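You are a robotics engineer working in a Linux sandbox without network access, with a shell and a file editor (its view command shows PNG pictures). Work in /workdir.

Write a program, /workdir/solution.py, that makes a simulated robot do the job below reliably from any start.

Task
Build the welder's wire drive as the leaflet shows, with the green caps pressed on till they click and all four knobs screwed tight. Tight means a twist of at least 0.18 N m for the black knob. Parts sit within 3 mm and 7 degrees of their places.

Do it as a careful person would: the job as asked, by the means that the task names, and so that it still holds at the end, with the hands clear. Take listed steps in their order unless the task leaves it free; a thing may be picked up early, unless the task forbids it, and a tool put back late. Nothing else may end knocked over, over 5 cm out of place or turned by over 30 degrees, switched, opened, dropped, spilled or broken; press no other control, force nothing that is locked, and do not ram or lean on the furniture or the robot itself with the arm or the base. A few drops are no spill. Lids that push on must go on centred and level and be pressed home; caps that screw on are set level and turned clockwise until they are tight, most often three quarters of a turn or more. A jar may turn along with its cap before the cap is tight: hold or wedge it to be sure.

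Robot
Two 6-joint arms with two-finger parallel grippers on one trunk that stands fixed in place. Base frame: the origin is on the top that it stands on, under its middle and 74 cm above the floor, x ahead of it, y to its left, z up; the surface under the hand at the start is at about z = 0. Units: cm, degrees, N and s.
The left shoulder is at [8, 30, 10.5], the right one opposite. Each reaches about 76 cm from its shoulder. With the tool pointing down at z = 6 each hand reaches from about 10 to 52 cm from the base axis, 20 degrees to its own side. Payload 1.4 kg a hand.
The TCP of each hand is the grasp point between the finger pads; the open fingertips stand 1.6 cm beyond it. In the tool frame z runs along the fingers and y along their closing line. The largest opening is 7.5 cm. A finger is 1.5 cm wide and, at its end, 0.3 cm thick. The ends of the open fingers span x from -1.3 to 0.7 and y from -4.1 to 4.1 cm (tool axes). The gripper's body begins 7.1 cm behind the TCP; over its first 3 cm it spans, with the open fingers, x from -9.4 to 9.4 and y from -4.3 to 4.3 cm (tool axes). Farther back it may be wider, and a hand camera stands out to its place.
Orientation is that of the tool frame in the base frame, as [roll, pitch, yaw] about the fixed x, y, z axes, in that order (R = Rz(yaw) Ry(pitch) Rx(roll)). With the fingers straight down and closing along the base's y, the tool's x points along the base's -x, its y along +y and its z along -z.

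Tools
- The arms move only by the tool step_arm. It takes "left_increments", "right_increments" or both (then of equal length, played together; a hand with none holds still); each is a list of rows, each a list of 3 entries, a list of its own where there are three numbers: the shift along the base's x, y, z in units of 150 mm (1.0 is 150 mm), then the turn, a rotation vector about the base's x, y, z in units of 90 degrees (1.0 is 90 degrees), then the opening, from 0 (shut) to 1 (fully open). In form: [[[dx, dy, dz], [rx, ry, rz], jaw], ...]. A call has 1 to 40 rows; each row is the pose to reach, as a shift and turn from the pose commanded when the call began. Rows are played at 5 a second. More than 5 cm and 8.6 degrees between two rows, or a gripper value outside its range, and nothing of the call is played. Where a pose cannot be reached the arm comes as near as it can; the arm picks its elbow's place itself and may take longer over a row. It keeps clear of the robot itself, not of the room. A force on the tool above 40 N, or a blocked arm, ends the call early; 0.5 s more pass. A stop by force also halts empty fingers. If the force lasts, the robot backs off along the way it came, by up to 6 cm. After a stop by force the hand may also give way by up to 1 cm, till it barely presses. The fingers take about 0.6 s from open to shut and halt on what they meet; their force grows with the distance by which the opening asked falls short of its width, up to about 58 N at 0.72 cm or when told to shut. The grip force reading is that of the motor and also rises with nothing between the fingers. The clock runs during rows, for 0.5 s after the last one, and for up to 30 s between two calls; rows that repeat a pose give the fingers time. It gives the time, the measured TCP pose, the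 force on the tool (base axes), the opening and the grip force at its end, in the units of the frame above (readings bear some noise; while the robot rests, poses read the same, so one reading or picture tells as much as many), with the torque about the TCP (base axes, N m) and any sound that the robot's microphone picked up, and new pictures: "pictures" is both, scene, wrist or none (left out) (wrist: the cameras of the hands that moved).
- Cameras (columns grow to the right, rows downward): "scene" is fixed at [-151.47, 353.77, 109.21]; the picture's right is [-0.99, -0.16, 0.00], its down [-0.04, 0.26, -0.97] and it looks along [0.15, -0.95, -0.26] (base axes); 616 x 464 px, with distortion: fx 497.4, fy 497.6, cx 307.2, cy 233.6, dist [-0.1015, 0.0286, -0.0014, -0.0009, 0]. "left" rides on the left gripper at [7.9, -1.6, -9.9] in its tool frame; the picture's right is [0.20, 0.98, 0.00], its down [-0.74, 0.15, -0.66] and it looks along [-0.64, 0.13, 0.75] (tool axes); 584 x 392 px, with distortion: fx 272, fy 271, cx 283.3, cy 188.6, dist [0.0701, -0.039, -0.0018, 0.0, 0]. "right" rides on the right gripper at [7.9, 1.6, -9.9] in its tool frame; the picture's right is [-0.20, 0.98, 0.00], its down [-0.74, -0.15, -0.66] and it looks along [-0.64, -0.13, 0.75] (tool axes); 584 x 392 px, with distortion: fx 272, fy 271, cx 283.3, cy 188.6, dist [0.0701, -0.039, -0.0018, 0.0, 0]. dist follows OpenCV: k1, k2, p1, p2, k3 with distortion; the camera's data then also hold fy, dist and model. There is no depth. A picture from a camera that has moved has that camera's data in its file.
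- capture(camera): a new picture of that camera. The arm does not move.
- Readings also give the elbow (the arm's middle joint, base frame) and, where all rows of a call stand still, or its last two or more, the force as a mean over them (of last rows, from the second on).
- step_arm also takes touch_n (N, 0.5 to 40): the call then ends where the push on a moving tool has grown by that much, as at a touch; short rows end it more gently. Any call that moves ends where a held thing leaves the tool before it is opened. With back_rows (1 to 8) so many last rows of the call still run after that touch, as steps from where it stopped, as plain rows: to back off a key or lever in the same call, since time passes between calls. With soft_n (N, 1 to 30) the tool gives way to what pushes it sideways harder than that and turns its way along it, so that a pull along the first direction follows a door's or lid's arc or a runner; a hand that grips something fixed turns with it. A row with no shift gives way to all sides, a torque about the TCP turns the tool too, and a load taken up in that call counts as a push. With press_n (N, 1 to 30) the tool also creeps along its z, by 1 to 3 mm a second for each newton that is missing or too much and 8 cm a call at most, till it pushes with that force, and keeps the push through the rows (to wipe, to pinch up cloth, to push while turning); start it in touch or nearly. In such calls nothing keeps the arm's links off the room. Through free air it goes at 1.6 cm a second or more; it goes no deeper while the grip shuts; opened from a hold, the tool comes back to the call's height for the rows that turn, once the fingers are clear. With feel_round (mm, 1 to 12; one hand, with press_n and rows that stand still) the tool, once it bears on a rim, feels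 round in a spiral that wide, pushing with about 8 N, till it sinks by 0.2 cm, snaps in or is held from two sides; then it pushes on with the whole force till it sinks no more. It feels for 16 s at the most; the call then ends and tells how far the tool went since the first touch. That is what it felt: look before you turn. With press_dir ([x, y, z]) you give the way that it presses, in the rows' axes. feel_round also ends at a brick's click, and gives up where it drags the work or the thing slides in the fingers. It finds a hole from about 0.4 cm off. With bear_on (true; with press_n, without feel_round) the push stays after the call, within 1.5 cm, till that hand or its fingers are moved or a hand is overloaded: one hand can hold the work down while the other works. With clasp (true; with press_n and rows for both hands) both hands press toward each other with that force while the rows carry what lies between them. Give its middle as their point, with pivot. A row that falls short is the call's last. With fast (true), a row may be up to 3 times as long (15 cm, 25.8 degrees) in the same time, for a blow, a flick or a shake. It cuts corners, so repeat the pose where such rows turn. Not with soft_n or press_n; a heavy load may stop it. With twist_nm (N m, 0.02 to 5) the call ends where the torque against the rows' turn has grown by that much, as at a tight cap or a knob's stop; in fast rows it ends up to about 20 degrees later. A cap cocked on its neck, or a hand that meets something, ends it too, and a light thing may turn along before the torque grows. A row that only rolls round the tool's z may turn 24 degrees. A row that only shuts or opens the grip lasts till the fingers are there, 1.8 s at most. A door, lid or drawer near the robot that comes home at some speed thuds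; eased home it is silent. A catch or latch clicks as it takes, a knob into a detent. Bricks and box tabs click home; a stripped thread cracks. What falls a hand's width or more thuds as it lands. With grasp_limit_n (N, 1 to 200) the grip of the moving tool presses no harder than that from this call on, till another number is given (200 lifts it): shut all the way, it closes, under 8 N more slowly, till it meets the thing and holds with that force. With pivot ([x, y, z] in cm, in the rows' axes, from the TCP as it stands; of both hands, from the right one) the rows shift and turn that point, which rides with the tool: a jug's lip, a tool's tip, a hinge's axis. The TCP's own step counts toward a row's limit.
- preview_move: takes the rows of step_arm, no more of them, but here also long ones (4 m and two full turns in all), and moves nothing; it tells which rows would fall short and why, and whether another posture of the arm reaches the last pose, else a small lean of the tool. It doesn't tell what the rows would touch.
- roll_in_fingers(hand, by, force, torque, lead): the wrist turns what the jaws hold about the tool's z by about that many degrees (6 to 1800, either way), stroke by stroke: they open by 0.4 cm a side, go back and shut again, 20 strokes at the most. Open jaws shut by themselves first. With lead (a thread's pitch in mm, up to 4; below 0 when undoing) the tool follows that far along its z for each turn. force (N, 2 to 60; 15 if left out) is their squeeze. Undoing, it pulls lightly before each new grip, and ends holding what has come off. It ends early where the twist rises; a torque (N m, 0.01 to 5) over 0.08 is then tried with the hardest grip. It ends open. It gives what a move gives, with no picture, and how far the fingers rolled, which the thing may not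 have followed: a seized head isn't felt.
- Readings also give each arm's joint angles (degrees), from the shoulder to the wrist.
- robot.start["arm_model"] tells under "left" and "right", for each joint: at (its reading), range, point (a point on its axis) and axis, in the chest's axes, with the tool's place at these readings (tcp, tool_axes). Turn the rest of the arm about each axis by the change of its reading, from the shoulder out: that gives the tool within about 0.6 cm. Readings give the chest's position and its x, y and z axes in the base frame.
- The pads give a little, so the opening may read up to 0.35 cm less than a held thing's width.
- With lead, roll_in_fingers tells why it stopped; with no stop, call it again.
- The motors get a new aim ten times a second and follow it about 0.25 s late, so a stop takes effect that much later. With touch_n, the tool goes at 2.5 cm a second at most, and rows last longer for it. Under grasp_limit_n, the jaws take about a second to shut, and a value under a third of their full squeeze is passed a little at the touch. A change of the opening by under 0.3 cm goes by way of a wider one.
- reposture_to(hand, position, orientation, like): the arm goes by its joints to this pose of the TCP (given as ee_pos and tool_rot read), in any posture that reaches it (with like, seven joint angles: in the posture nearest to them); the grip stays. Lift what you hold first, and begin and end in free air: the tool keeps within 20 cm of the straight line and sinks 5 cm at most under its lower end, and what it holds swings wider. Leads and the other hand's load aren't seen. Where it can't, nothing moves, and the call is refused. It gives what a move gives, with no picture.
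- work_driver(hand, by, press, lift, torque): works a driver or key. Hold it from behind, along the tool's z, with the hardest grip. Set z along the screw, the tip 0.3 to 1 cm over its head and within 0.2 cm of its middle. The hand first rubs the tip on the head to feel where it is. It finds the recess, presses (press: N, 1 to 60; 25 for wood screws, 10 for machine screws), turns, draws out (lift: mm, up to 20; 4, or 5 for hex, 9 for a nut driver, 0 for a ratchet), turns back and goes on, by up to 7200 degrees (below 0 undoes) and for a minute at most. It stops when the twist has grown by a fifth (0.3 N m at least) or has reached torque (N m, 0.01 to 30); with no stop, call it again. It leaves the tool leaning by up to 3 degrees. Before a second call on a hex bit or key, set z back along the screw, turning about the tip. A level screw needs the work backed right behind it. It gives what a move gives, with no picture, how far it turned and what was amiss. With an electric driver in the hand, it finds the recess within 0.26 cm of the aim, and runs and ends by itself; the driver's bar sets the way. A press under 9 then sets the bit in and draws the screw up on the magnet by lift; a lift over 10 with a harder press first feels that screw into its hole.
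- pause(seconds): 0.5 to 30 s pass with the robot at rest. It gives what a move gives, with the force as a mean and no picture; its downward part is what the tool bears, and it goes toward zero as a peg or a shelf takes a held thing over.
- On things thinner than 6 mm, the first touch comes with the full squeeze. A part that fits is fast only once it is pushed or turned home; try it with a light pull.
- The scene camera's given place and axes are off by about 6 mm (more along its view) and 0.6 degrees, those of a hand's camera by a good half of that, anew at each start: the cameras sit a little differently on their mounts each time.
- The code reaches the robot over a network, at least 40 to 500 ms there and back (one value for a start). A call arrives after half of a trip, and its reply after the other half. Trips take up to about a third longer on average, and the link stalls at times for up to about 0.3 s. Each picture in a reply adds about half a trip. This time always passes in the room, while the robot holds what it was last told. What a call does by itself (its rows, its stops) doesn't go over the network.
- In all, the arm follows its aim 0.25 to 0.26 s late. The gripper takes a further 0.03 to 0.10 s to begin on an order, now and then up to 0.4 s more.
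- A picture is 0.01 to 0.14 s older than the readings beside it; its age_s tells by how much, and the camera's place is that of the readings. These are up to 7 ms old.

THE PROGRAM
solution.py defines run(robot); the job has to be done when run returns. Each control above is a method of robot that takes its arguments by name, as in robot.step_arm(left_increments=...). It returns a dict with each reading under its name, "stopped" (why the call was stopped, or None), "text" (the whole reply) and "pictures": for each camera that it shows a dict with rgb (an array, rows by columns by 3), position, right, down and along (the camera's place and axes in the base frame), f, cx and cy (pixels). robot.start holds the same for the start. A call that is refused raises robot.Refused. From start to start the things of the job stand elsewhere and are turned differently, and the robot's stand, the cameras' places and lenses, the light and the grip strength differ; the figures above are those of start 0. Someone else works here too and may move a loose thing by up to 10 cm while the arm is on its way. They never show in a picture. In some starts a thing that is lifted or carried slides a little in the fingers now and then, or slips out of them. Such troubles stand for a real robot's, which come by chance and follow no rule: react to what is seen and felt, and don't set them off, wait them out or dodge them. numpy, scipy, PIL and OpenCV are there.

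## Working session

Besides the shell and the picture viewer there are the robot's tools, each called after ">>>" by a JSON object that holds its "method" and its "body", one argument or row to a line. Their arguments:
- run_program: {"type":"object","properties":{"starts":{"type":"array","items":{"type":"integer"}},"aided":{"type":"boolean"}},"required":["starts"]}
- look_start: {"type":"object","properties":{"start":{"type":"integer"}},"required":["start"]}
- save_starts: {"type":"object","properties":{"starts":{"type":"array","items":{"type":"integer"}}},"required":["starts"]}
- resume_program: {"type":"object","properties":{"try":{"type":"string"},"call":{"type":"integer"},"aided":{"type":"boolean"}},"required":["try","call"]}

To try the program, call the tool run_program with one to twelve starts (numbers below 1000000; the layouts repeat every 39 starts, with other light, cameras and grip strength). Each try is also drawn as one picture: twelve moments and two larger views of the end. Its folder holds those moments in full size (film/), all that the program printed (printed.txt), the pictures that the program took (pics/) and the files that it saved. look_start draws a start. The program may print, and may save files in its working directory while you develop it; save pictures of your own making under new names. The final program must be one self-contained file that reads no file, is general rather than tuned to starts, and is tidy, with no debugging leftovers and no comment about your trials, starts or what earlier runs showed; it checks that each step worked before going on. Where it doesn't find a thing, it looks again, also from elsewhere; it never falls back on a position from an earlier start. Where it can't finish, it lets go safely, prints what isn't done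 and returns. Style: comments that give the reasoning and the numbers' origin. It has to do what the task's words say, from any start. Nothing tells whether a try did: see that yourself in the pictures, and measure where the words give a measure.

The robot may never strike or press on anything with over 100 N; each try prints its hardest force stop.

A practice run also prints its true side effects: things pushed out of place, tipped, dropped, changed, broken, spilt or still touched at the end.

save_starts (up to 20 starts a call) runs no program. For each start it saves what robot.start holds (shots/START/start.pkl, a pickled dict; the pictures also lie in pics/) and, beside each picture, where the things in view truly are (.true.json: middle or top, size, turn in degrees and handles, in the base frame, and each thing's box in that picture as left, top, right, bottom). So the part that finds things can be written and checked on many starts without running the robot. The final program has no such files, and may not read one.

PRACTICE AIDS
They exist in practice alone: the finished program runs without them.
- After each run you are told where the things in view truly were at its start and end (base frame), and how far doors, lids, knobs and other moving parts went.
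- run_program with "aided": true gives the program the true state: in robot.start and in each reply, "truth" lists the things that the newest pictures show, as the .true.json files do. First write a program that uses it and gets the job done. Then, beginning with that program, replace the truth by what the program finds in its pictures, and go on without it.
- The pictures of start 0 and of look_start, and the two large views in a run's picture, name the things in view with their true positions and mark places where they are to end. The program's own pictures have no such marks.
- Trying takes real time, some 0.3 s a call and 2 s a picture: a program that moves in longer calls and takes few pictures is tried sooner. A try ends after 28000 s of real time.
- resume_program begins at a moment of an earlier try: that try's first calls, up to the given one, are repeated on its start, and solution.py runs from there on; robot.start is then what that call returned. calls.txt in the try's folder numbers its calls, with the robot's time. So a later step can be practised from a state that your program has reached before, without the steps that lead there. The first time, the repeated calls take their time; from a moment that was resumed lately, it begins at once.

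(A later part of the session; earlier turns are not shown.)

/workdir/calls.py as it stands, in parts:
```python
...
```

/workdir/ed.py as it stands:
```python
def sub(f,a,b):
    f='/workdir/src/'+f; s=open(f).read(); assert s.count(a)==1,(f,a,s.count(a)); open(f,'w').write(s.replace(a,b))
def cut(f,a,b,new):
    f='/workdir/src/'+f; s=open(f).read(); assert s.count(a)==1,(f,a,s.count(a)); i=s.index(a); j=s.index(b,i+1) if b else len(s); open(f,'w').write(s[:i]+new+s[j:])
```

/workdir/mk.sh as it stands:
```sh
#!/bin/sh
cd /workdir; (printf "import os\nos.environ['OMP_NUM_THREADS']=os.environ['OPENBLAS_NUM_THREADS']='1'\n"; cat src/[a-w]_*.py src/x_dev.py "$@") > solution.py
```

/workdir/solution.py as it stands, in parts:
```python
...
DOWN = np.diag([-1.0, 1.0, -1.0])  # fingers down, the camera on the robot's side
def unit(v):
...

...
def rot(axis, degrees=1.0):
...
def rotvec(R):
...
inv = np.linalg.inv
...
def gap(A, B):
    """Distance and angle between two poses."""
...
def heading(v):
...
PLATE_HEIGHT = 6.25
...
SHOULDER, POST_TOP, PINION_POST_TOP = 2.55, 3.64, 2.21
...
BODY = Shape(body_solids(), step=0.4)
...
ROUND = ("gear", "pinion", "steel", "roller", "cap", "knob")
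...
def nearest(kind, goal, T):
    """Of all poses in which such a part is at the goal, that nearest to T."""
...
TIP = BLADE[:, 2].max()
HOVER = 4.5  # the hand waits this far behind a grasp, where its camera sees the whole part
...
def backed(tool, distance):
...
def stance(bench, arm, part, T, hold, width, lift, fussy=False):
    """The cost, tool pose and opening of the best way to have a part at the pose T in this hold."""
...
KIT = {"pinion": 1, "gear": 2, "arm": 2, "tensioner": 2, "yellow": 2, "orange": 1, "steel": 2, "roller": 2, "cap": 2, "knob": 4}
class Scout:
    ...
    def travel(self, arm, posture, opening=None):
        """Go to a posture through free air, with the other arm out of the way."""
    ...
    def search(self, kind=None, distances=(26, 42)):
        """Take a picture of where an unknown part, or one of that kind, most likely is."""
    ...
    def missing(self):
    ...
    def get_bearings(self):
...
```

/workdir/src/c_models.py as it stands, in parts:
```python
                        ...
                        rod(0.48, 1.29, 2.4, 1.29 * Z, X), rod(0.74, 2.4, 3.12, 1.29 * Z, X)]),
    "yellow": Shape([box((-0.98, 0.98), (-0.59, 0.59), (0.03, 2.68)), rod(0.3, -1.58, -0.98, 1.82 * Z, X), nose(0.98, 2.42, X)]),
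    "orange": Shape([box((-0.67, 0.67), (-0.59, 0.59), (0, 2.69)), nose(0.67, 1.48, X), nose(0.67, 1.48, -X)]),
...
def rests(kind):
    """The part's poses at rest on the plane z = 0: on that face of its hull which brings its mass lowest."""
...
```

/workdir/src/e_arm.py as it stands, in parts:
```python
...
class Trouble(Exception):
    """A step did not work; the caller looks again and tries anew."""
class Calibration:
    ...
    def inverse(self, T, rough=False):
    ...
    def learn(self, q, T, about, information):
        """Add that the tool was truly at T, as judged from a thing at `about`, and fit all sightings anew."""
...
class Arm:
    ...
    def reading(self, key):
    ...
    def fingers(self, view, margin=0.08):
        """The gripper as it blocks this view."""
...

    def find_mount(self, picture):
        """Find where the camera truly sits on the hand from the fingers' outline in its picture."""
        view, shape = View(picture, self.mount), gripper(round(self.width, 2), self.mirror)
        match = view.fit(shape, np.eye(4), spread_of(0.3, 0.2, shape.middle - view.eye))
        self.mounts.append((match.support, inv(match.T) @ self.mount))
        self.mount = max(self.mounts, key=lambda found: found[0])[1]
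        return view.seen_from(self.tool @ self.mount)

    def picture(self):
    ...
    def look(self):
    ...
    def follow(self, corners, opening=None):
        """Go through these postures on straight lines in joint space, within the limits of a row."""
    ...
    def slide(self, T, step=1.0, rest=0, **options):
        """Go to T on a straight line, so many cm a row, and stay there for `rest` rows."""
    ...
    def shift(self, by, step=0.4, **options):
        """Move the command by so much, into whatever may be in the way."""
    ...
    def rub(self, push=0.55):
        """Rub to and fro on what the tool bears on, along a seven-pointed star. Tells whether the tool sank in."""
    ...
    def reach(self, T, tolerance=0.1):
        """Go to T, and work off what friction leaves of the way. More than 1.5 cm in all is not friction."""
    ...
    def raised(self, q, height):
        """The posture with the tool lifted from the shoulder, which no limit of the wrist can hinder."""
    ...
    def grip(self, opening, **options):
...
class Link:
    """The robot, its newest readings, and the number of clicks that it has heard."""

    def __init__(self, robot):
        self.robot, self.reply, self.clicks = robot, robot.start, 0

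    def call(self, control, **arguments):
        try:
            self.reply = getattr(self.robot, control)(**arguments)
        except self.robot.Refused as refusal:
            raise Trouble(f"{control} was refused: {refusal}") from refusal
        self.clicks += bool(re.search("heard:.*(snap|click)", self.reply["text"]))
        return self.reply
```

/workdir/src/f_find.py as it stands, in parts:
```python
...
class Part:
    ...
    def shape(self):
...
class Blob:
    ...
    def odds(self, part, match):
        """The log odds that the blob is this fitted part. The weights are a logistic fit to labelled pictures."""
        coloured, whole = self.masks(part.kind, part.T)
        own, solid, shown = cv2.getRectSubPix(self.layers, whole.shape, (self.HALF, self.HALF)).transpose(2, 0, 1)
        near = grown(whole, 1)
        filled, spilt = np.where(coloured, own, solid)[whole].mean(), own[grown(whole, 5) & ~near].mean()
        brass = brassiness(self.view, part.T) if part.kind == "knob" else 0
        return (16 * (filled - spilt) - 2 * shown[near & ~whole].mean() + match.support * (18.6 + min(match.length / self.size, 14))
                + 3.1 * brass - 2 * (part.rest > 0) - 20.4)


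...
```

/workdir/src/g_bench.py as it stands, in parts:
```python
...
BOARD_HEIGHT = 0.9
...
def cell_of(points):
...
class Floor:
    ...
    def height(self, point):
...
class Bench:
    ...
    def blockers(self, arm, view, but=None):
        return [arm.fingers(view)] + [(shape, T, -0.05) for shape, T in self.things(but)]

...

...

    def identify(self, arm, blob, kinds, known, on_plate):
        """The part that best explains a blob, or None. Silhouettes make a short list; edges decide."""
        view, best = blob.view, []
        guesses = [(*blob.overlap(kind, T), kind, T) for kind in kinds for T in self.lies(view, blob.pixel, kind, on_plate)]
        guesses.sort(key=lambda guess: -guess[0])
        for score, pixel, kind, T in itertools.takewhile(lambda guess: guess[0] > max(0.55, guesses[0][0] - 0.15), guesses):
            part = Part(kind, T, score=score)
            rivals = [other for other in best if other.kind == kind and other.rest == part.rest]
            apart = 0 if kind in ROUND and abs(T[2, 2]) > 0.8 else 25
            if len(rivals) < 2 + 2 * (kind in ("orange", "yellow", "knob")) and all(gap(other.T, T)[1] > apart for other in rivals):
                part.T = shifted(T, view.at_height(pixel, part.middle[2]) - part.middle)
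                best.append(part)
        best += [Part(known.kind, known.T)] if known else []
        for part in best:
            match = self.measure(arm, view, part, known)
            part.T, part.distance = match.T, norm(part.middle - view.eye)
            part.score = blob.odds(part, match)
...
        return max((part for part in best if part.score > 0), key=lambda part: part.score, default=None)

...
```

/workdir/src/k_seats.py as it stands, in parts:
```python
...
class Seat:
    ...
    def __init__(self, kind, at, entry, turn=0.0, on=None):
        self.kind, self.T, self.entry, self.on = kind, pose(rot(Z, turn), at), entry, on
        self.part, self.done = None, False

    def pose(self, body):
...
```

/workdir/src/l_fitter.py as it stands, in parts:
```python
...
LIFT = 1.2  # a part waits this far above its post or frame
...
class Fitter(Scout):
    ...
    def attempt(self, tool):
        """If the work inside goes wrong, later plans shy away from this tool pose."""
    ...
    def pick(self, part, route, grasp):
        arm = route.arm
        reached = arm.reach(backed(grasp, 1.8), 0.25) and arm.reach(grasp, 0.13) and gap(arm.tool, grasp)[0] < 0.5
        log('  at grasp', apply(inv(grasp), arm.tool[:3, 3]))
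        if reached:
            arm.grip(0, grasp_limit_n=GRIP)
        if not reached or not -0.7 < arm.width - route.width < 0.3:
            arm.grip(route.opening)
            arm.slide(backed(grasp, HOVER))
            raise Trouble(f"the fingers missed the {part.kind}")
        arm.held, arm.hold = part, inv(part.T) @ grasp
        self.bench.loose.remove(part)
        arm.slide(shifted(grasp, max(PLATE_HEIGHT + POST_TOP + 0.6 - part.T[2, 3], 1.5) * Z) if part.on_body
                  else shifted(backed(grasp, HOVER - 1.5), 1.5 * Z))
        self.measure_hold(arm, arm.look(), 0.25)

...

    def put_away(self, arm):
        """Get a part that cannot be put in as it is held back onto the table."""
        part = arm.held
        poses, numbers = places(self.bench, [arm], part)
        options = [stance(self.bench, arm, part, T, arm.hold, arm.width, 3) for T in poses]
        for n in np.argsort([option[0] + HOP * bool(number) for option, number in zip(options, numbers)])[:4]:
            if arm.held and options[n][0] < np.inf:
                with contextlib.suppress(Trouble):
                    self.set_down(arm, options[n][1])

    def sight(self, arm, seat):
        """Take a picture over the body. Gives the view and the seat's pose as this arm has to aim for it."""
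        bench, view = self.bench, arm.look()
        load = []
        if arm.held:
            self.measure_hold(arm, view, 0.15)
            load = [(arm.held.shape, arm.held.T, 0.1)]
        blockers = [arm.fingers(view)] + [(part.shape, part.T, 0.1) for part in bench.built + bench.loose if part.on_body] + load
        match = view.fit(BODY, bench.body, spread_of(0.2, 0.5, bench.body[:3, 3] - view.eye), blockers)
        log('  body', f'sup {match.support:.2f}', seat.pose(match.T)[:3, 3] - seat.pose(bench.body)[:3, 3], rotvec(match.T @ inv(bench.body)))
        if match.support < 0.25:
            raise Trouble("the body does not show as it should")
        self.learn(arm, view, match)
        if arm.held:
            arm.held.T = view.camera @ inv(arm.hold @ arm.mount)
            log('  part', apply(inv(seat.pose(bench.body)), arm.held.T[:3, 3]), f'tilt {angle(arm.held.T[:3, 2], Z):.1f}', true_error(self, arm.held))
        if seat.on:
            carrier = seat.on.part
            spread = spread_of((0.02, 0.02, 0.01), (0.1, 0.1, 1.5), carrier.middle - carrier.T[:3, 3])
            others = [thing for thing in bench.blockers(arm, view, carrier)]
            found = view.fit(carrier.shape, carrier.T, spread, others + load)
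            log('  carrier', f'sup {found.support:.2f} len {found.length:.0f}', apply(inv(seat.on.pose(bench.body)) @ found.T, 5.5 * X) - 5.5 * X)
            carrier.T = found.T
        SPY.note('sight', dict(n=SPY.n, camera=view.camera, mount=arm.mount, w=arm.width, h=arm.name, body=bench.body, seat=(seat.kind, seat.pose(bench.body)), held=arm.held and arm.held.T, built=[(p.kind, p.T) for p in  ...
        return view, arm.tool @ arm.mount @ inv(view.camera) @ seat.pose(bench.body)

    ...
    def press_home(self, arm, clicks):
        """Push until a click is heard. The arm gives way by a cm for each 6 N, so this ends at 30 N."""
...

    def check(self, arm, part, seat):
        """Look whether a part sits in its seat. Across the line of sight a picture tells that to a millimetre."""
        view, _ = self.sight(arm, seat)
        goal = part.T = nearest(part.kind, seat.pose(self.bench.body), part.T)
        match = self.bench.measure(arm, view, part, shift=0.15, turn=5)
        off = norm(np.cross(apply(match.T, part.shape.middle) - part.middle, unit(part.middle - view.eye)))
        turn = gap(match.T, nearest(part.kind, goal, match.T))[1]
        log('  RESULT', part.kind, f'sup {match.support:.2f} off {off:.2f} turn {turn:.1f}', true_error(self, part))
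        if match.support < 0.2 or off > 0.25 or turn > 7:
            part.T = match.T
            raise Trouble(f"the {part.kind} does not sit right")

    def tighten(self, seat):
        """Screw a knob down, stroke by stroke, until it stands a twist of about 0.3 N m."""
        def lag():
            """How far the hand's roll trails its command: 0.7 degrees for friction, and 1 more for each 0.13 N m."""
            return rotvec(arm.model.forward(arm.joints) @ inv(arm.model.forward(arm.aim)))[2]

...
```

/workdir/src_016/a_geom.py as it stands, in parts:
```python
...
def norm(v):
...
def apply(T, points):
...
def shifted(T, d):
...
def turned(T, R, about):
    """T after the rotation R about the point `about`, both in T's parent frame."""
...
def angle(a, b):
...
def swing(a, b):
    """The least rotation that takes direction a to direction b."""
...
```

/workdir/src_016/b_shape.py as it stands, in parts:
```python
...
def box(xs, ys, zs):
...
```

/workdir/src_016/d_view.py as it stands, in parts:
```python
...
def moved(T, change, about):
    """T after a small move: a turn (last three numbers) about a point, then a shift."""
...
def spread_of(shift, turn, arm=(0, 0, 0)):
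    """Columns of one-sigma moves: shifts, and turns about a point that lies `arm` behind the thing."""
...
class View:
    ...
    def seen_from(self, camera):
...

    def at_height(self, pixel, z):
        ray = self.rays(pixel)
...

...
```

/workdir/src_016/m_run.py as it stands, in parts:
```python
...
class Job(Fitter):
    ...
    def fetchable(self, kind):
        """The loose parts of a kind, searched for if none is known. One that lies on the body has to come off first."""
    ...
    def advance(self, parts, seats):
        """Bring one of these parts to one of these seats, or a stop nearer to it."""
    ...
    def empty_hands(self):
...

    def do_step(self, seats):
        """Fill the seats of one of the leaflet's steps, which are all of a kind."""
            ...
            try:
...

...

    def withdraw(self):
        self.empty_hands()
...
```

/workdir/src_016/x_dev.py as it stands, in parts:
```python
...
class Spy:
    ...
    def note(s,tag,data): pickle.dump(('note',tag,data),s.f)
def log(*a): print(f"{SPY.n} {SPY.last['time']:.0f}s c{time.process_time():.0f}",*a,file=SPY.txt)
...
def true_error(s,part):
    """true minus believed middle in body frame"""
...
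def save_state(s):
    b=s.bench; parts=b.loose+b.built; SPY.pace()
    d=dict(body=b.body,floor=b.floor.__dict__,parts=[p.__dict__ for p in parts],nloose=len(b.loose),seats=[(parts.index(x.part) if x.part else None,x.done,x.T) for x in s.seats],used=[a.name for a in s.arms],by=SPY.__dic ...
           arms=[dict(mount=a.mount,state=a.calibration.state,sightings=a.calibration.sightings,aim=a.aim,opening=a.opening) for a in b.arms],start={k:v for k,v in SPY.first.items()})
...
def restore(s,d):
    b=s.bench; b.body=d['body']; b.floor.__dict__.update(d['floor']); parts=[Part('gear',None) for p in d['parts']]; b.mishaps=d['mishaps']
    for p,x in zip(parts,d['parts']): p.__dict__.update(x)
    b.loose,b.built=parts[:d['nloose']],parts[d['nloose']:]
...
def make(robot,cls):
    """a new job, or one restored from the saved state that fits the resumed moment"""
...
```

View /workdir/pics/m.png

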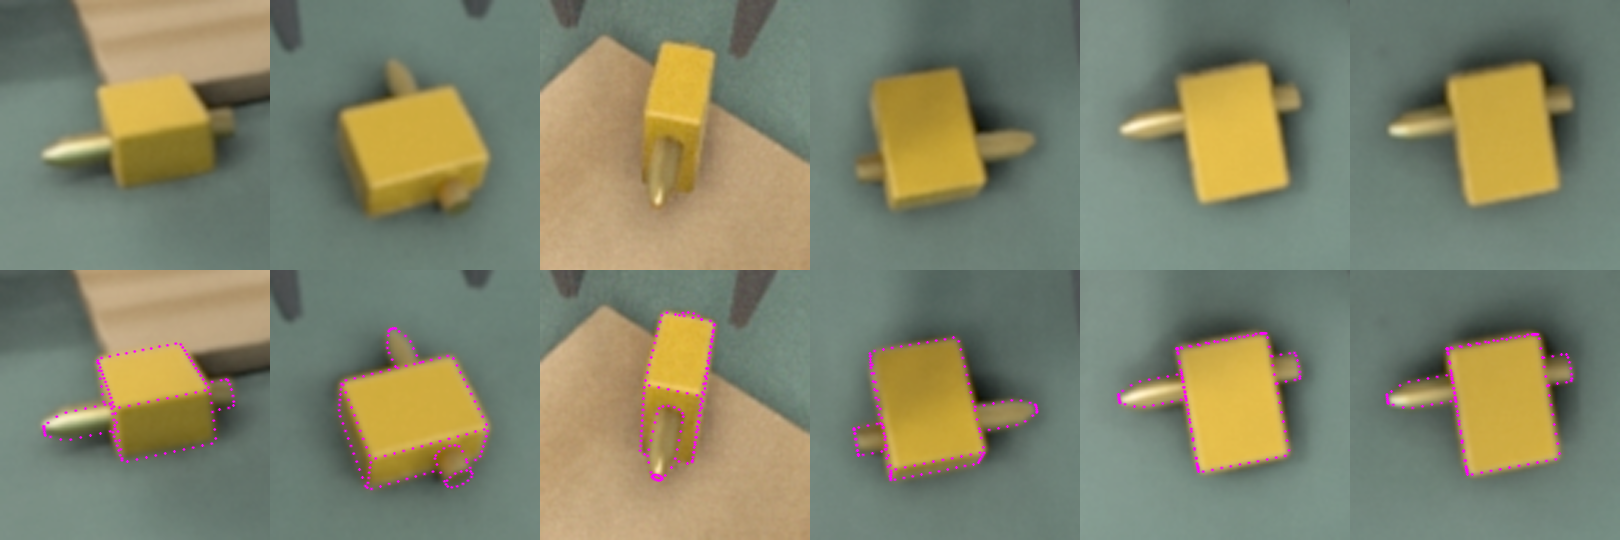

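```bash
cd /workdir && python - <<'E'
from ed import *
sub('c_models.py','box((-0.98, 0.98), (-0.59, 0.59), (0.06, 2.66))','box((-0.98, 0.98), (-0.59, 0.59), (0.03, 2.68))')
sub('g_bench.py','''    def identify(self, arm''','''    def settle(self, view, part):
        """A part's size gives its distance to 0.35 cm, the ground under it to 0.15. Weigh the two, if it lies flat."""
        rest, middle = rests(part.kind)[part.rest], part.middle
        up, ray = part.T[:3, :3] @ rest[2, :3], middle - view.eye
        bottom = middle[2] - apply(rest, part.shape.middle)[2]
        at_edge = abs(self.floor.board[cell_of(middle)]) < 1
        above = bottom - (BOARD_HEIGHT * (bottom > BOARD_HEIGHT / 2) if at_edge else self.floor.height(middle))
        if angle(up, Z) < 6 and abs(above) < 0.8:
            part.T = shifted(turned(part.T, swing(up, Z), middle), -0.75 * above * ray / ray[2])

    def identify(self, arm''')
sub('g_bench.py','''            part.score = blob.odds(part, match)
''','''            part.score = blob.odds(part, match)
            self.settle(view, part)
''')
E
python t35.py '016*' '015*' | grep -v miss; awk '($1>=375 && $1<=394) || ($1>=525 && $1<=545)' runs/016_start19/log.txt | cut -c1-150; cat see.py
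```

```text
arm        n 9 dz -0.04 sd 0.11 range [-0.12  0.25] tilt 0.2 1.7 score [8.4 8.5 9.4]
cap        n 9 dz -0.10 sd 0.01 range [-0.12 -0.07] tilt 0.0 0.0 score [5.9 6.1 7. ]
gear       n10 dz 0.00 sd 0.07 range [-0.07  0.19] tilt 0.1 0.6 score [12.9 13.1 13.4]
knob       n20 dz -0.02 sd 0.03 range [-0.08  0.03] tilt 0.0 0.0 score [9.5 9.8 9.9]
orange     n 5 dz -0.11 sd 0.02 range [-0.13 -0.06] tilt 0.0 0.0 score [4.9 7.6 8.1]
pinion     n 6 dz -0.01 sd 0.11 range [-0.17  0.15] tilt 0.1 0.2 score [ 8.3 10.2 10.3]
roller     n11 dz -0.09 sd 0.04 range [-0.17 -0.02] tilt 0.0 0.2 score [6.5 6.6 6.7]
steel      n11 dz -0.11 sd 0.06 range [-0.18 -0.02] tilt 0.0 0.0 score [7.2 7.3 7.6]
tensioner  n13 dz -0.02 sd 0.04 range [-0.07  0.04] tilt 0.0 0.0 score [6.1 6.4 6.9]
yellow     n14 dz -0.12 sd 0.04 range [-0.2  -0.06] tilt 0.0 0.0 score [5.6 7.3 7.5]
yellow*    n13 dz 0.01 sd 0.05 range [-0.09  0.06] tilt 13.8 180.0 score [2.7 3.8 4.5]
375 716s c48 approach yellow [ 19.51 -17.32   0.58] 2 right cost 14.6 lean 38 score 1.7 [0.26 0.78] True TRUE [-0.24 -0.04  0.02] tilt 90 yaw 89.0
381 723s c48   at grasp [-0.13  0.09 -0.04]
384 726s c48   hold w 3.89 sup 0.46 0.46 [ 0.07  0.05 -0.18] [ 0.3  -6.29 -0.04]
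386 734s c48   hold w 3.89 sup 0.60 0.60 [ 0.1  -0.    0.01] [-1.16  7.36  0.34]
388 737s c48   set down [ 17.78 -51.61   1.12] [-0.01 -0.01  1.05] [-2.1, 4.8, 13.5]
392 743s c48 STATE 743.0
394 748s c49 approach yellow [ 17.03 -52.36   0.97] 1 right cost 3.9 lean 90 score 4.9 [ 3.8  96.89] False TRUE [ 0.02  0.28 -0.37] tilt 90 yaw -80.0
525 976s c64 approach yellow [ 18.   -52.08   1.09] 1 right cost 14.2 lean 38 score 3.3 [0.59 1.61] True TRUE [-0.03  0.13 -0.49] tilt 90 yaw 139.0
532 984s c64   at grasp [ 0.05 -0.05  0.04]
535 987s c64   hold w 3.89 sup 0.57 0.57 [-0.07 -0.05  0.05] [-1.25  1.19 -0.98]
537 992s c64   hold w 3.89 sup 0.62 0.62 [-0.03 -0.02  0.03] [ 0.03 -0.59 -0.8 ]
539 995s c64   set down [ 25.84 -46.53   0.74] [ 0.07 -0.06  0.63] [-6.7, 6.3, 18.2]
543 1001s c64 STATE 1000.8
545 1005s c65 approach yellow [ 25.84 -46.23   1.57] 0 right cost 4.2 lean 9 score 8.4 [0.62 6.98] False TRUE [ 0.01  0.21 -0.17] tilt 0 yaw 94.0
"""see.py run n1 n2 ... : pictures (nearest at/after call n) with overlays; z suffix zooms on the fingertips"""
from dev import *
run=sys.argv[1]; calls,notes=rec(run); ims=[]; zoom=False
for a in sys.argv[2:]:
    if a=='z': zoom=True; continue
    ns=range(int(a.split('-')[0]),int(a.split('-')[-1])+1) if '-' in a else [next(i for i in range(int(a),len(calls)) if calls[i][0]=='capture')]
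    for n in ns:
        if n>=len(calls) or calls[n][0]!='capture': continue
        p=pic_of(calls[n]); N={t:d for _,t,d in notes if isinstance(d,dict) and d.get('n')==n}; items=[]; cam=np.eye(4)
        if 'sight' in N:
            d=N['sight']; cam=d['camera']; B=[(SHAPES[k],T,-.03) for k,T in d['built']]+[(gripper(round(d['w'],1),MIR[d['h']]),cam@inv(d['mount']),0)]
            if d['held'] is not None: items.append((SHAPES[d['seat'][0]],d['held'],B[-1:],(255,0,255))); B.append((SHAPES[d['seat'][0]],d['held'],0))
            else: items.append((SHAPES[d['seat'][0]],d['seat'][1],B,(0,255,255)))
            items.append((BODY,d['body'],B,(0,255,0)))
        elif 'notice' in N:
            d=N['notice']; cam=d['camera']; items=[(SHAPES[x[0]],x[1],[],(255,0,255)) for x in d['loose']]+[(SHAPES[x[0]],x[1],[],(0,255,255)) for x in d['built']]
        elif 'hold' in N:
            d=N['hold']; cam=d['mount']; items=[(SHAPES[d['kind']],d['T'],[(gripper(round(d['w'],1),MIR[d['h']]),np.eye(4),0)],(255,0,255))]
        if os.environ.get('RAW'): items=[]
        im=draw(View(p,cam),p['rgb'],items,2 if zoom else 1,(170,50,400,270) if zoom else None,.8); cv2.putText(im,str(n),(3,16),0,.6,(0,255,255),2); ims.append(im)
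if os.path.exists('pics/m.png'): os.remove('pics/m.png')
mont(ims,'pics/m.png',min(4 if zoom else 3,len(ims)),1,False)
```

```bash
cd /workdir && python - <<'E'
from ed import *
sub('f_find.py',"- 2 * (part.rest > 0) - 20.4)","+ 2 * part.T[2, 2] - 22.4)")
E
for r in 016_start0 016_start19 016_start3 016_start4; do awk '/approach cap/{p=1} /approach knob/{p=0} p' runs/$r/log.txt | grep -E "fit_in|  down|felt|heard|RESULT|part .* 0\.[0-9]* *\] tilt" | sed 's/stopped in row.*heard/heard/; s/ c[0-9]* //' | cut -c1-110 | head -22; done
```

```text
596 958sfit_in cost 0.6 lean 5 [23.  9. 98. 68. 86. -9.]
598 963s  part [-0.31 -0.2   2.1 ] tilt 4.8 TRUE [-0.18 -0.03  0.15] tilt 2 yaw -169.0
604 969s  down 0.19 [-0.14  0.07  0.66] [1.9, -0.2, 3.9]
605 970s  down -0.40 [-0.16  0.08  0.6 ] [2.4, -0.8, 7.4]
611 990s  part [0.22 0.08 2.24] tilt 0.4 TRUE [-0.13  0.01  0.12] tilt 3 yaw -169.0
617 996s  down 0.21 [-0.1   0.02  0.67] [2.3, -0.7, 6.2]
618 997s  down -0.40 [-0.12  0.02  0.62] [2.8, -1.3, 9.7]
623 1016s  part [ 0.12 -0.08  2.1 ] tilt 0.6 TRUE [-0.15  0.09  0.08] tilt 3 yaw -169.0
628 1021s  down 0.13 [ 0.05 -0.09  0.39] [0.7, -0.7, 1.1]
629 1022s  down -0.40 [ 0.04 -0.1   0.01] [0.7, -0.1, 2.4]
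630 1024s   >> None | heard: snap
632 1024s  part [-0.06  0.16 -0.08] tilt 1.8 TRUE [-0.12 -0.    0.17] tilt 2 yaw -169.0
637 1029s  RESULT cap sup 0.78 off 0.07 turn 2.7 TRUE [-0.05  0.03  0.11] tilt 0 yaw -169.0
647 1042sfit_in cost 0.8 lean 2 [ 25.   9. 100.  70.  84. 100.]
649 1051s  part [-0.02  0.12  1.96] tilt 0.8 TRUE [-0.06 -0.06  0.11] tilt 3 yaw 173.0
655 1056s  down 0.13 [0.03 0.06 0.24] [-0.2, -0.8, 1.4]
656 1057s  down -0.40 [ 0.01  0.05 -0.05] [0.7, 0.2, 1.7]
657 1058s   >> None | heard: snap
658 1059s   >> None | heard: pop
659 1059s  part [ 0.07 -0.02  0.11] tilt 1.4 TRUE [ 0.03 -0.04  0.06] tilt 2 yaw 173.0
664 1064s  RESULT cap sup 0.66 off 0.07 turn 1.9 TRUE [-0.05  0.02  0.18] tilt 0 yaw 173.0
735 1324sfit_in cost 0.5 lean 4 [ 28.  11.  96.  71.  84. 101.]
737 1332s  part [ 0.14 -0.19  2.27] tilt 2.3 TRUE [-0.01  0.07  0.09] tilt 5 yaw -125.0
740 1335s  down 0.10 [-0.06 -0.06  0.09] [1.3, 0.4, 1.6]
741 1337s   >> None | heard: snap
741 1337s  down -0.40 [-0.08 -0.   -0.08] [1.8, -0.2, 3.9]
743 1338s  part [-0.07  0.05 -0.05] tilt 0.1 TRUE [-0.01  0.1   0.11] tilt 3 yaw -125.0
748 1343s  RESULT cap sup 0.76 off 0.06 turn 2.7 TRUE [-0.07 -0.02  0.06] tilt 0 yaw -125.0
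758 1356sfit_in cost 0.8 lean 3 [  54.   21.   84.   73.   90. -104.]
764 1370s  down 0.10 [0.02 0.04 0.35] [-0.9, 0.4, 0.9]
765 1371s  down -0.40 [ 0.06 -0.03 -0.05] [0.6, 2.0, 2.2]
766 1373s   >> None | heard: snap
773 1380s  RESULT cap sup 0.53 off 0.05 turn 2.9 
564 919sfit_in cost 2.2 lean 16 [ 22.  -2. 110.  55.  86.  -4.]
572 928s  down 0.15 [-0.08  0.02  0.37] [0.1, -0.4, 1.5]
573 929s  down -0.40 [-0.05 -0.03  0.2 ] [1.5, 0.3, 4.5]
588 945s  down 0.10 [-0.01 -0.03  0.39] [0.3, 0.6, 1.0]
589 946s  down -0.40 [ 0.04 -0.01  0.22] [1.7, -0.6, 4.4]
601 959s  down 0.14 [ 0.04 -0.05  0.45] [0.2, 0.0, 0.8]
602 960s  down -0.40 [0.07 0.04 0.08] [0.3, -0.3, 2.1]
628 993sfit_in cost 0.7 lean 2 [ 43.  10.  98.  71.  90. -91.]
633 1000s  down 0.16 [ 0.02 -0.01  0.82] [3.0, 3.6, 7.6]
634 1004s   >> heard: snap
634 1004s  felt [ 0.01 -0.03  0.05] [1.1, 1.7, -0.4] [ 0.63 -1.96  0.26]
636 1006s  down -0.40 [0.05 0.03 0.  ] [1.0, 1.7, 3.4]
638 1007s  part [-0.02  0.05  0.08] tilt 1.0 
643 1012s  RESULT cap sup 0.66 off 0.05 turn 2.7 
652 1025sfit_in cost 0.6 lean 3 [  32.    0.  109.   70.   91. -104.]
654 1031s  part [ 0.08 -0.02  2.11] tilt 2.0 TRUE [ 0.01 -0.08  0.19] tilt 3 yaw -24.0
660 1037s  down 0.16 [ 0.01 -0.03  0.74] [1.5, -0.3, 6.9]
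661 1051s   >> heard: snap
661 1051s  felt [-0.26  0.16 -0.08] [-0.4, -0.2, 0.7] [-0.81 -6.76 -0.91]
663 1053s  down -0.40 [-0.07  0.17 -0.11] [0.3, 1.5, 4.6]
665 1054s  part [ 0.1  -0.05 -0.02] tilt 3.3 TRUE [ 0.01 -0.07  0.12] tilt 1 yaw -24.0
670 1059s  RESULT cap sup 0.63 off 0.03 turn 2.6 TRUE [0.04 0.03 0.1 ] tilt 0 yaw -24.0
505 764sfit_in cost 0.7 lean 2 [  8.  -4. 113.  69.  93. -98.]
510 776s  down 0.15 [ 0.03 -0.05  0.15] [1.3, 0.0, 2.0]
511 777s   >> None | heard: snap
511 777s  down -0.40 [0.01 0.01 0.01] [1.2, 1.0, 6.8]
513 778s  part [-0.07 -0.01 -0.  ] tilt 0.6 TRUE [-0.03 -0.02  0.06] tilt 3 yaw -21.0
518 783s  RESULT cap sup 0.75 off 0.08 turn 2.7 TRUE [0.02 0.03 0.06] tilt 0 yaw -21.0
529 797sfit_in cost 2.2 lean 18 [-38.  -4. 118.  63.  73.  95.]
536 810s  down 0.15 [ 0.05 -0.06  0.56] [1.2, 0.0, 2.7]
537 811s   >> None | heard: snap
537 811s  down -0.40 [0.03 0.01 0.19] [-0.3, 0.2, 0.9]
539 812s  part [-0.05  0.02  0.28] tilt 0.3 TRUE [-0.02 -0.01 -0.23] tilt 2 yaw -35.0
544 817s  RESULT cap sup 0.79 off 0.08 turn 1.3 TRUE [ 0.01 -0.04  0.05] tilt 0 yaw -35.0
```

```bash
cd /workdir && for r in runs/01[2-6]*; do awk -v r=$r '/ approach /{k=$5} /heard/{sub(/.*heard/,""); print k,$0}' $r/log.txt; done | sort | uniq -c; python calls.py 016_start0 655-661 | cut -c1-220
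```

```text
      1 cap : pop
      9 cap : snap
655 step l t1056.1 3 rows [-0.   -0.01 -1.2 ] [ 0.  0. -0.] j0.00  -> [32.8  10.99 10.92] [-179.5   -5.4 -105.7] w 1.49 38.3 F [-0.2, -0.8, 1.4] [-0.01, 0.04, -0.01] 
656 step l t1057.1 2 rows [-0.   -0.   -0.53] [ 0.  0. -0.] j0.00  -> [32.78 10.98 10.63] [-179.5   -5.4 -105.7] w 1.49 38.4 F [0.7, 0.2, 1.7] [0.07, 0.02, 0.0] 
657 step l t1058.3 3 rows [-0.   -0.01 -1.  ] [ 0.  0. -0.] j0.00  -> [32.76 10.98 10.59] [-178.9   -5.8 -105.9] w 1.49 38.5 F [1.4, 1.0, 6.9] [0.24, 0.12, 0.0] 
658 step l t1059.3 2 rows [0.   0.01 1.  ] [-0. -0.  0.] j0.00  -> [32.67 10.94 10.73] [-179.    -5.8 -106. ] w 1.49 38.1 F [-3.2, 1.8, -2.7] [0.04, -0.08, -0.04] 
659 capture
660 step l t1060.4 1 rows [-0.2 -0.1  0.5] [-0.6 -0.7 -0.3] j0.00  -> [32.61 10.93 10.8 ] [-179.    -5.9 -106. ] w 1.49 37.6 F [0.5, 0.8, -0.7] [0.0, -0.04, -0.03] 
661 step l t1061.4 1 rows [0. 0. 0.] [0. 0. 0.] j2.29  -> [32.65 10.97 10.79] [-179.    -5.9 -106. ] w 2.3 0.1 F [1.2, 0.2, -0.6] [-0.02, 0.0, 0.01] 
```

```bash
cd /workdir && python - <<'E'
import re,glob,numpy as np
np.set_printoptions(precision=2,suppress=True,linewidth=200)
for f,cutn in (('0',860),('3',9999),('4',725),('19',9999)):
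    R=[(int(l.split()[0]),*map(float,re.findall(r'-?\d+\.\d*',l.split('sup')[1]))) for l in open(f'runs/016_start{f}/log.txt') if '  body sup' in l]; R=np.array(R); A=R[R[:,0]<cutn]
    print(f,'sup',np.percentile(A[:,1],[0,10,50]),'shift',np.percentile(np.linalg.norm(A[:,2:5],axis=1),[50,90,100]),'yaw',np.percentile(abs(A[:,7]),[50,90,100]),'tilt',np.percentile(np.linalg.norm(A[:,5:7],axis=1),[50,90,100]))
    for r in R[R[:,0]>=cutn][:7]: print('   ',r)
E
```

```text
0 sup [0.45 0.47 0.52] shift [0.06 0.12 0.19] yaw [0.1  0.25 0.38] tilt [0.24 0.52 1.06]
    [865.     0.41  -0.08   0.56  -0.1   -0.56   0.48  -2.28]
    [873.     0.38  -0.11   0.49  -0.02   0.5   -0.01  -2.53]
    [885.     0.39  -0.05   0.59  -0.03   0.39  -0.07  -2.21]
3 sup [0.39 0.45 0.51] shift [0.06 0.12 0.58] yaw [0.11 0.19 0.28] tilt [0.22 0.43 0.87]
4 sup [0.49 0.51 0.55] shift [0.06 0.16 0.21] yaw [0.1  0.24 0.47] tilt [0.28 0.56 0.78]
    [731.     0.35   0.04   0.53   0.12   2.18   0.44   0.44]
    [745.     0.31  -0.03   0.6    0.62  -1.19   0.81  -0.35]
    [752.     0.58   0.2    0.43   0.44  -1.37   0.13   1.38]
    [781.     0.14   0.04  -0.01  -0.25   0.62  -0.07  -0.92]
    [802.     0.14   0.28   0.16   0.02  -0.29  -0.38  -0.89]
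    [823.     0.16  -0.13  -0.34   0.63  -0.59   0.09   0.38]
    [843.     0.15   0.45  -0.22   0.56  -0.88  -0.25   1.37]
19 sup [0.42 0.45 0.5 ] shift [0.08 0.15 0.29] yaw [0.08 0.19 0.47] tilt [0.22 0.43 0.62]
```

```bash
cd /workdir && python - <<'E'
from ed import *
cut('l_fitter.py','        arm.held, arm.hold = part, inv(part.T) @ grasp','    def put_away(','''        arm.held, arm.hold = part, inv(part.T) @ grasp @ pose(None, apply(inv(grasp), arm.tool[:3, 3]) * [1, 0, 1])
        self.bench.loose.remove(part)
        arm.slide(shifted(grasp, max(PLATE_HEIGHT + POST_TOP + 0.6 - part.T[2, 3], 1.5) * Z) if part.on_body
                  else shifted(backed(grasp, HOVER - 1.5), 1.5 * Z))
        self.measure_hold(arm, arm.look(), 0.2)

    def measure_hold(self, arm, view, doubt=0.08):
        """Fit the part in the fingers: as it was, and as if it had slid along the pads and turned between them."""
        part, T = arm.held, inv(arm.hold)
        view = view.seen_from(arm.mount)
        spin = spread_of(0, 1, T[:3, :3] @ part.shape.middle)[:, 3:] @ T[:3, 2] * (7 if part.kind in ROUND else 10 * doubt)
        kept, slid = (view.fit(part.shape, T, np.c_[spread, spin], [arm.fingers(view)])
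                      for spread in (spread_of((doubt, 0.04, doubt), 3 * doubt), spread_of((0.5, 0.04, 0.5), (1.5, 15, 1.5))))
        match = slid if slid.support > kept.support + 0.08 else kept  # more freedom alone gains less than that
        log('  hold', f'w {arm.width:.2f} sup {kept.support:.2f} {slid.support:.2f}', apply(match.T, part.shape.middle) - apply(T, part.shape.middle), rotvec(match.T @ inv(T)))
        SPY.note('hold', dict(n=SPY.n, kind=part.kind, T0=T, T=match.T, mount=arm.mount, w=arm.width, h=arm.name, sup=match.support))
        if match.support < 0.2 or arm.width < 0.5:
            raise Trouble(f"the {part.kind} is not in the fingers as it should be")
        arm.hold, part.T = inv(match.T), arm.tool @ match.T

    def let_go(self, arm, away, extra=0.8):
        part, tool = arm.held, arm.tool
        part.T, arm.held = tool @ inv(arm.hold), None
        self.bench.loose.append(part)
        arm.slide(shifted(tool, -0.1 * Z))  # or the hand would spring to its command as it opens
        arm.grip(arm.width + extra)
        for _ in range(3):
            if arm.slide(shifted(tool, away), 0.8) and gap(arm.tool, shifted(tool, away))[0] < 0.8:
                break
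        arm.follow([arm.raised(arm.aim, 2)])

    def set_down(self, arm, drop):
        """Set the held part down on the table, with the tool at about this pose."""
        with self.attempt(drop):
            self.travel(arm, arm.calibration.inverse(shifted(drop, 3 * Z)))
            with contextlib.suppress(Trouble):
                self.measure_hold(arm, arm.look())
            corners = apply(drop @ inv(arm.hold), arm.held.shape.corners)
            drop = shifted(drop, (self.bench.floor.height(corners.mean(0)) - corners[:, 2].min()) * Z)
            arm.reach(shifted(drop, Z), 0.3)
            arm.slide(shifted(drop, -0.3 * Z), 0.4, touching=True)
            log('  set down', (arm.tool @ inv(arm.hold))[:3, 3], arm.tool[:3, 3] - drop[:3, 3], arm.reading('wrist_force'))
            if gap(arm.tool, drop)[0] > 1:
                arm.slide(shifted(drop, 4 * Z))
                raise Trouble(f"the {arm.held.kind} does not get down to the table")
        self.let_go(arm, -3 * drop[:3, 2], 1.5)

''')
cut('l_fitter.py','    def sight(self','    def check(self','''    def watch_body(self, arm, view):
        """Find the body in a picture. It stands loose, so a misfit beyond the arm's errors means that it has been moved."""
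        bench = self.bench
        borne = [part for part in bench.built + bench.loose if part.on_body]

        def fit(T, spread):
            blockers = [(part.shape, T @ inv(bench.body) @ part.T, 0.1) for part in borne]
            return view.fit(BODY, T, spread, blockers + arm.blockers(view))

        match = fit(bench.body, spread_of(0.2, 0.5, bench.body[:3, 3] - view.eye))
        if match.support < 0.36:  # a right fit finds half of the edges, a wrong one a sixth
            wide = spread_of((1.3, 1.3, 0.1), (0.3, 0.3, 7))
            guesses = [fit(shifted(bench.body, offset), wide) for offset in box(range(-9, 10, 3), range(-9, 10, 3), [0])]
            match = fit(max(guesses + [match], key=lambda guess: (guess.support - 0.2) * guess.length).T, wide / 3)
        log('  body', f'sup {match.support:.2f}', match.T[:3, 3] - bench.body[:3, 3], rotvec(match.T @ inv(bench.body)))
        if match.support < 0.3:
            raise Trouble("the body does not show as it should")
        if gap(match.T, bench.body)[0] > 0.8 or abs(rotvec(match.T @ inv(bench.body))[2]) > 1.2:
            log('BODY MOVED')
            move = pose(rot(Z, heading(match.T[:3, 0])), [*match.T[:2, 3], PLATE_HEIGHT]) @ inv(bench.body)
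            bench.body = move @ bench.body
            for part in borne:
                part.T = move @ part.T
        self.learn(arm, view, match)

    def sight(self, arm, seat):
        """Take a picture over the body. Gives the view and the seat's pose as this arm has to aim for it."""
        bench, view = self.bench, arm.look()
        if arm.held:
            self.measure_hold(arm, view)
        self.watch_body(arm, view)
        if arm.held:
            arm.held.T = view.camera @ inv(arm.hold @ arm.mount)
            log('  part', apply(inv(seat.pose(bench.body)), arm.held.T[:3, 3]), f'tilt {angle(arm.held.T[:3, 2], Z):.1f}', true_error(self, arm.held))
        if seat.on:
            carrier = seat.on.part
            spread = spread_of((0.02, 0.02, 0.01), (0.1, 0.1, 1.5), carrier.middle - carrier.T[:3, 3])
            found = view.fit(carrier.shape, carrier.T, spread, bench.blockers(arm, view, carrier))
            log('  carrier', f'sup {found.support:.2f} len {found.length:.0f}', apply(inv(seat.on.pose(bench.body)) @ found.T, 5.5 * X) - 5.5 * X)
            carrier.T = found.T
        SPY.note('sight', dict(n=SPY.n, camera=view.camera, mount=arm.mount, w=arm.width, h=arm.name, body=bench.body, seat=(seat.kind, seat.pose(bench.body)), held=arm.held and arm.held.T, built=[(p.kind, p.T) for p in bench.built]))
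        return view, arm.tool @ arm.mount @ inv(view.camera) @ seat.pose(bench.body)

    def lower(self, arm, tool, seat):
        """Lower the held part until the tool has this pose. Where it bears on a rim before that, rub it in."""
        def height():
            return arm.tool[2, 3] - tool[2, 3]

        arm.reach(shifted(tool, (seat.entry + 0.4) * Z), 0.07)
        log('  above', arm.tool[:3, 3] - tool[:3, 3])
        # Once on its pin, a pressure roller is drawn back, or it might come to sit on the steel roller's rim.
        wanted, rubs, aside = height(), 0, 0.35 * self.bench.body[:3, 0] * (seat.kind == "roller")
        while wanted > 0:
            if aside.any() and height() < seat.entry - 0.4:
                arm.shift(aside)
                aside = 0 * aside
            step = 1.2 if wanted > 1.0 else wanted + 0.4
            arm.shift(-step * Z)
            wanted -= step
            log('  down', f'{wanted:.2f}', arm.tool[:3, 3] - tool[:3, 3], arm.reading('wrist_force'))
            if height() > max(wanted + 0.55, 0.28):
                rubs += 1
                if rubs > 3 or not arm.rub():
                    return False
                log('  felt', arm.tool[:3, 3] - tool[:3, 3], arm.reading('wrist_force'), rotvec(arm.tool @ inv(tool)))
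                wanted = max(height(), 0.01)
                arm.slide(pose(tool[:3, :3], arm.tool[:3, 3]), touching=True)
        return True

    def stays_down(self, arm):
        """Whether the held part stands a pull of about 4 N, as a knob does once its thread has caught. 7 N would tip the body."""
        start = arm.tool
        arm.slide(shifted(start, 0.9 * Z), 0.3, rest=2, touching=True)
        risen = arm.tool[2, 3] - start[2, 3]
        log('  pull', f'{risen:.2f}', arm.reading('wrist_force'))
        arm.slide(shifted(start, -0.3 * Z), 0.4, touching=True)
        return risen < 0.4

    def fit_in(self, arm, seat):
        """Take the held part to its seat, put it in, and look whether it sits right."""
        bench, part, lift = self.bench, arm.held, seat.entry + LIFT
        cost, tool, _ = stance(bench, arm, part, shifted(seat.pose(bench.body), 0.3 * Z), arm.hold, arm.width, lift - 0.4, fussy=True)
        if cost == np.inf:
            raise Trouble(f"the {part.kind} cannot be put in as it is held")
        log('fit_in', f'cost {cost:.1f} lean {angle(tool[:3, 2], -Z):.0f}', arm.calibration.inverse(tool).round())
        with self.attempt(tool):
            self.travel(arm, arm.calibration.inverse(shifted(tool, (lift - 0.3) * Z)))
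            for _ in range(3):
                tool = nearest(part.kind, self.sight(arm, seat)[1], arm.tool @ inv(arm.hold)) @ arm.hold
                self.lower(arm, tool, seat)
                view, _ = self.sight(arm, seat)
                if view.across(part.T[:3, 3], seat.pose(bench.body)[:3, 3]) < 0.25 and gap(part.T, seat.pose(bench.body))[0] < 0.5:
                    break
                if seat.kind == "knob" and self.stays_down(arm):
                    break
                arm.reach(shifted(tool, lift * Z), 0.3)
            else:
                raise Trouble(f"the {part.kind} does not go in")
            self.let_go(arm, min(lift, 2.5) * Z)
            self.check(arm, part, seat)
        bench.loose.remove(part)
        bench.built.append(part)
        seat.part, seat.done = part, seat.kind not in ("cap", "knob")

''')
sub('l_fitter.py',"off = norm(np.cross(apply(match.T, part.shape.middle) - part.middle, unit(part.middle - view.eye)))","off = view.across(apply(match.T, part.shape.middle), part.middle)")
sub('l_fitter.py','''    def tighten(self, seat):''','''    def press_home(self, seat):
        """Push on a cap with shut fingers until it clicks. The arm gives way by a cm for each 6 N, so this ends near 25 N."""
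        cap, clicks, options = seat.part, self.link.clicks, []
        for arm, pitch in itertools.product(self.arms, range(-21, 22, 7)):
            # Of leaning fingers, the lower corner goes on the cap's middle.
            hold = pose(rot(Y, pitch) @ DOWN, cap.shape.corners.max(0) * Z) @ pose(None, (np.clip(pitch / 30, -0.45, 0.45), 0, -TIP))
            options.append((*stance(self.bench, arm, cap, cap.T, hold, 0, 1.5, fussy=True)[:2], arm))
        cost, tool, arm = min(options, key=lambda option: option[0])
        if cost == np.inf:
            raise Trouble("no hand can press the cap")
        with self.attempt(tool):
            self.travel(arm, arm.calibration.inverse(shifted(tool, 1.5 * Z)), 0.1)
        tool = shifted(tool, self.sight(arm, seat)[1][:3, 3] - cap.T[:3, 3])
        arm.reach(shifted(tool, 0.5 * Z))
        for _ in range(5):
            if self.link.clicks > clicks or not arm.shift(-Z):
                break
            log('  press', arm.tool[:3, 3] - tool[:3, 3], arm.reading('wrist_force'))
        arm.shift(-0.5 * Z)
        arm.slide(shifted(tool, 1.5 * Z))
        arm.follow([arm.raised(arm.aim, 2)], 3)
        self.check(arm, cap, seat)

    def tighten(self, seat):''')
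sub('d_view.py','''    def at_height(self''','''    def across(self, one, other):
        """How far apart two points are across the line of sight, which a picture tells to a millimetre."""
        return norm(np.cross(one - other, unit(other - self.eye)))

    def at_height(self''')
sub('l_fitter.py','"""Look whether a part sits in its seat. Across the line of sight a picture tells that to a millimetre."""','"""Look whether a part sits in its seat."""')
sub('e_arm.py','''    def find_mount(self''','''    def blockers(self, view):
        return [self.fingers(view)] + ([(self.held.shape, self.held.T, 0.1)] if self.held else [])

    def find_mount(self''')
sub('g_bench.py',"return [arm.fingers(view)] + [(shape","return arm.blockers(view) + [(shape")
sub('e_arm.py','''        self.clicks += bool(re.search("heard:.*(snap|click)", self.reply["text"]))
''','''        heard = " ".join(re.findall("heard:.*", self.reply["text"]))
        self.clicks += len(re.findall("snap|click", heard)) - heard.count("pop")
''')
sub('e_arm.py',"and the number of clicks that it has heard.","and how many caps it has heard click on and not pop off again.")
cut('m_run.py','    def do_step(self','    def withdraw(','''    def open_seats(self):
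        """The open seats of the leaflet's first unfinished step. A pop does not tell which cap came off, so it opens all."""
        caps = [seat for seat in self.seats if seat.kind == "cap" and seat.part]
        for seat in caps:
            seat.done = self.link.clicks >= len(caps)
        seats = [seat for seat in self.seats if not seat.done]
        return [seat for seat in seats if seat.kind == seats[0].kind]

    def build(self):
        if self.bench.body is None:
            self.get_bearings()
        log('SURVEY', [a.name for a in self.arms], self.missing(), len(self.bench.loose), SPY.npic)
        tries = dict.fromkeys(KIT, 0)
        while seats := self.open_seats():
            save_state(self)
            kind, filled = seats[0].kind, [seat for seat in seats if seat.part]
            tries[kind] += 1
            if tries[kind] > 12 * KIT[kind]:
                raise Trouble(f"too much went wrong with a {kind}")
            parts = [] if filled else self.fetchable(kind)
            if not filled and not parts:
                raise Trouble(f"no {kind} can be found")
            try:
                if filled:
                    seat = min(filled, key=lambda seat: (seat.fastenings, -self.bench.built.index(seat.part)))
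                    seat.fastenings += 1
                    (self.press_home if kind == "cap" else self.tighten)(seat)
                else:
                    self.advance(parts, seats)
            except Trouble as trouble:
                log('TROUBLE', trouble)
                self.empty_hands()

''')
sub('k_seats.py',"self.part, self.done = None, False","self.part, self.done, self.fastenings = None, False, 0")
sub('x_dev.py',"mishaps=b.mishaps,n=SPY.n,","mishaps=b.mishaps,n=SPY.n,clicks=s.link.clicks,")
sub('x_dev.py',"b.mishaps=d['mishaps']\n","b.mishaps=d['mishaps']; s.link.clicks=d.get('clicks',0)\n")
E
cat > src/x_rub.py <<'E'
LIMIT,TROUBLES=1300,8
class Test(Job):
    def lower(self,arm,tool,seat):
        k=seat.kind
        for i in range(dict(knob=1,cap=1,arm=1,tensioner=2,yellow=2).get(k,3)):
            if i: arm.slide(shifted(tool,0*Z),touching=True); arm.reach(shifted(tool,(seat.entry+.6)*Z),.3)
            d=rot(Z,self.chance.uniform(0,360))@X*self.chance.uniform(.12,.28)*(1+(k in('yellow','tensioner'))*.8); n=SPY.n
            ok=Job.lower(self,arm,shifted(tool,d),seat); log('TRIAL',k,d,ok,SPY.n-n,f'{arm.tool[2,3]-tool[2,3]:.2f}')
            if k in('knob','steel'): self.stays_down(arm)
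            if not ok: self.sight(arm,seat)
    def tighten(self,seat): seat.done=True
def run(robot):
    s=make(robot,Test); S=s.seats; s.seats=[S[i] for i in (0,1,3,5,7,10,12,14,16,17,18,19)]
    try: s.build(); print('ALL DONE')
    except Exception as e: log(traceback.format_exc()); print('EXC',e)
    log('END',sum(x.done for x in s.seats)); s.withdraw()
E
./mk.sh src/x_rub.py && python -m pyflakes solution.py 2>/dev/null | head; python -c "import solution"
```

```text
(no output)
```

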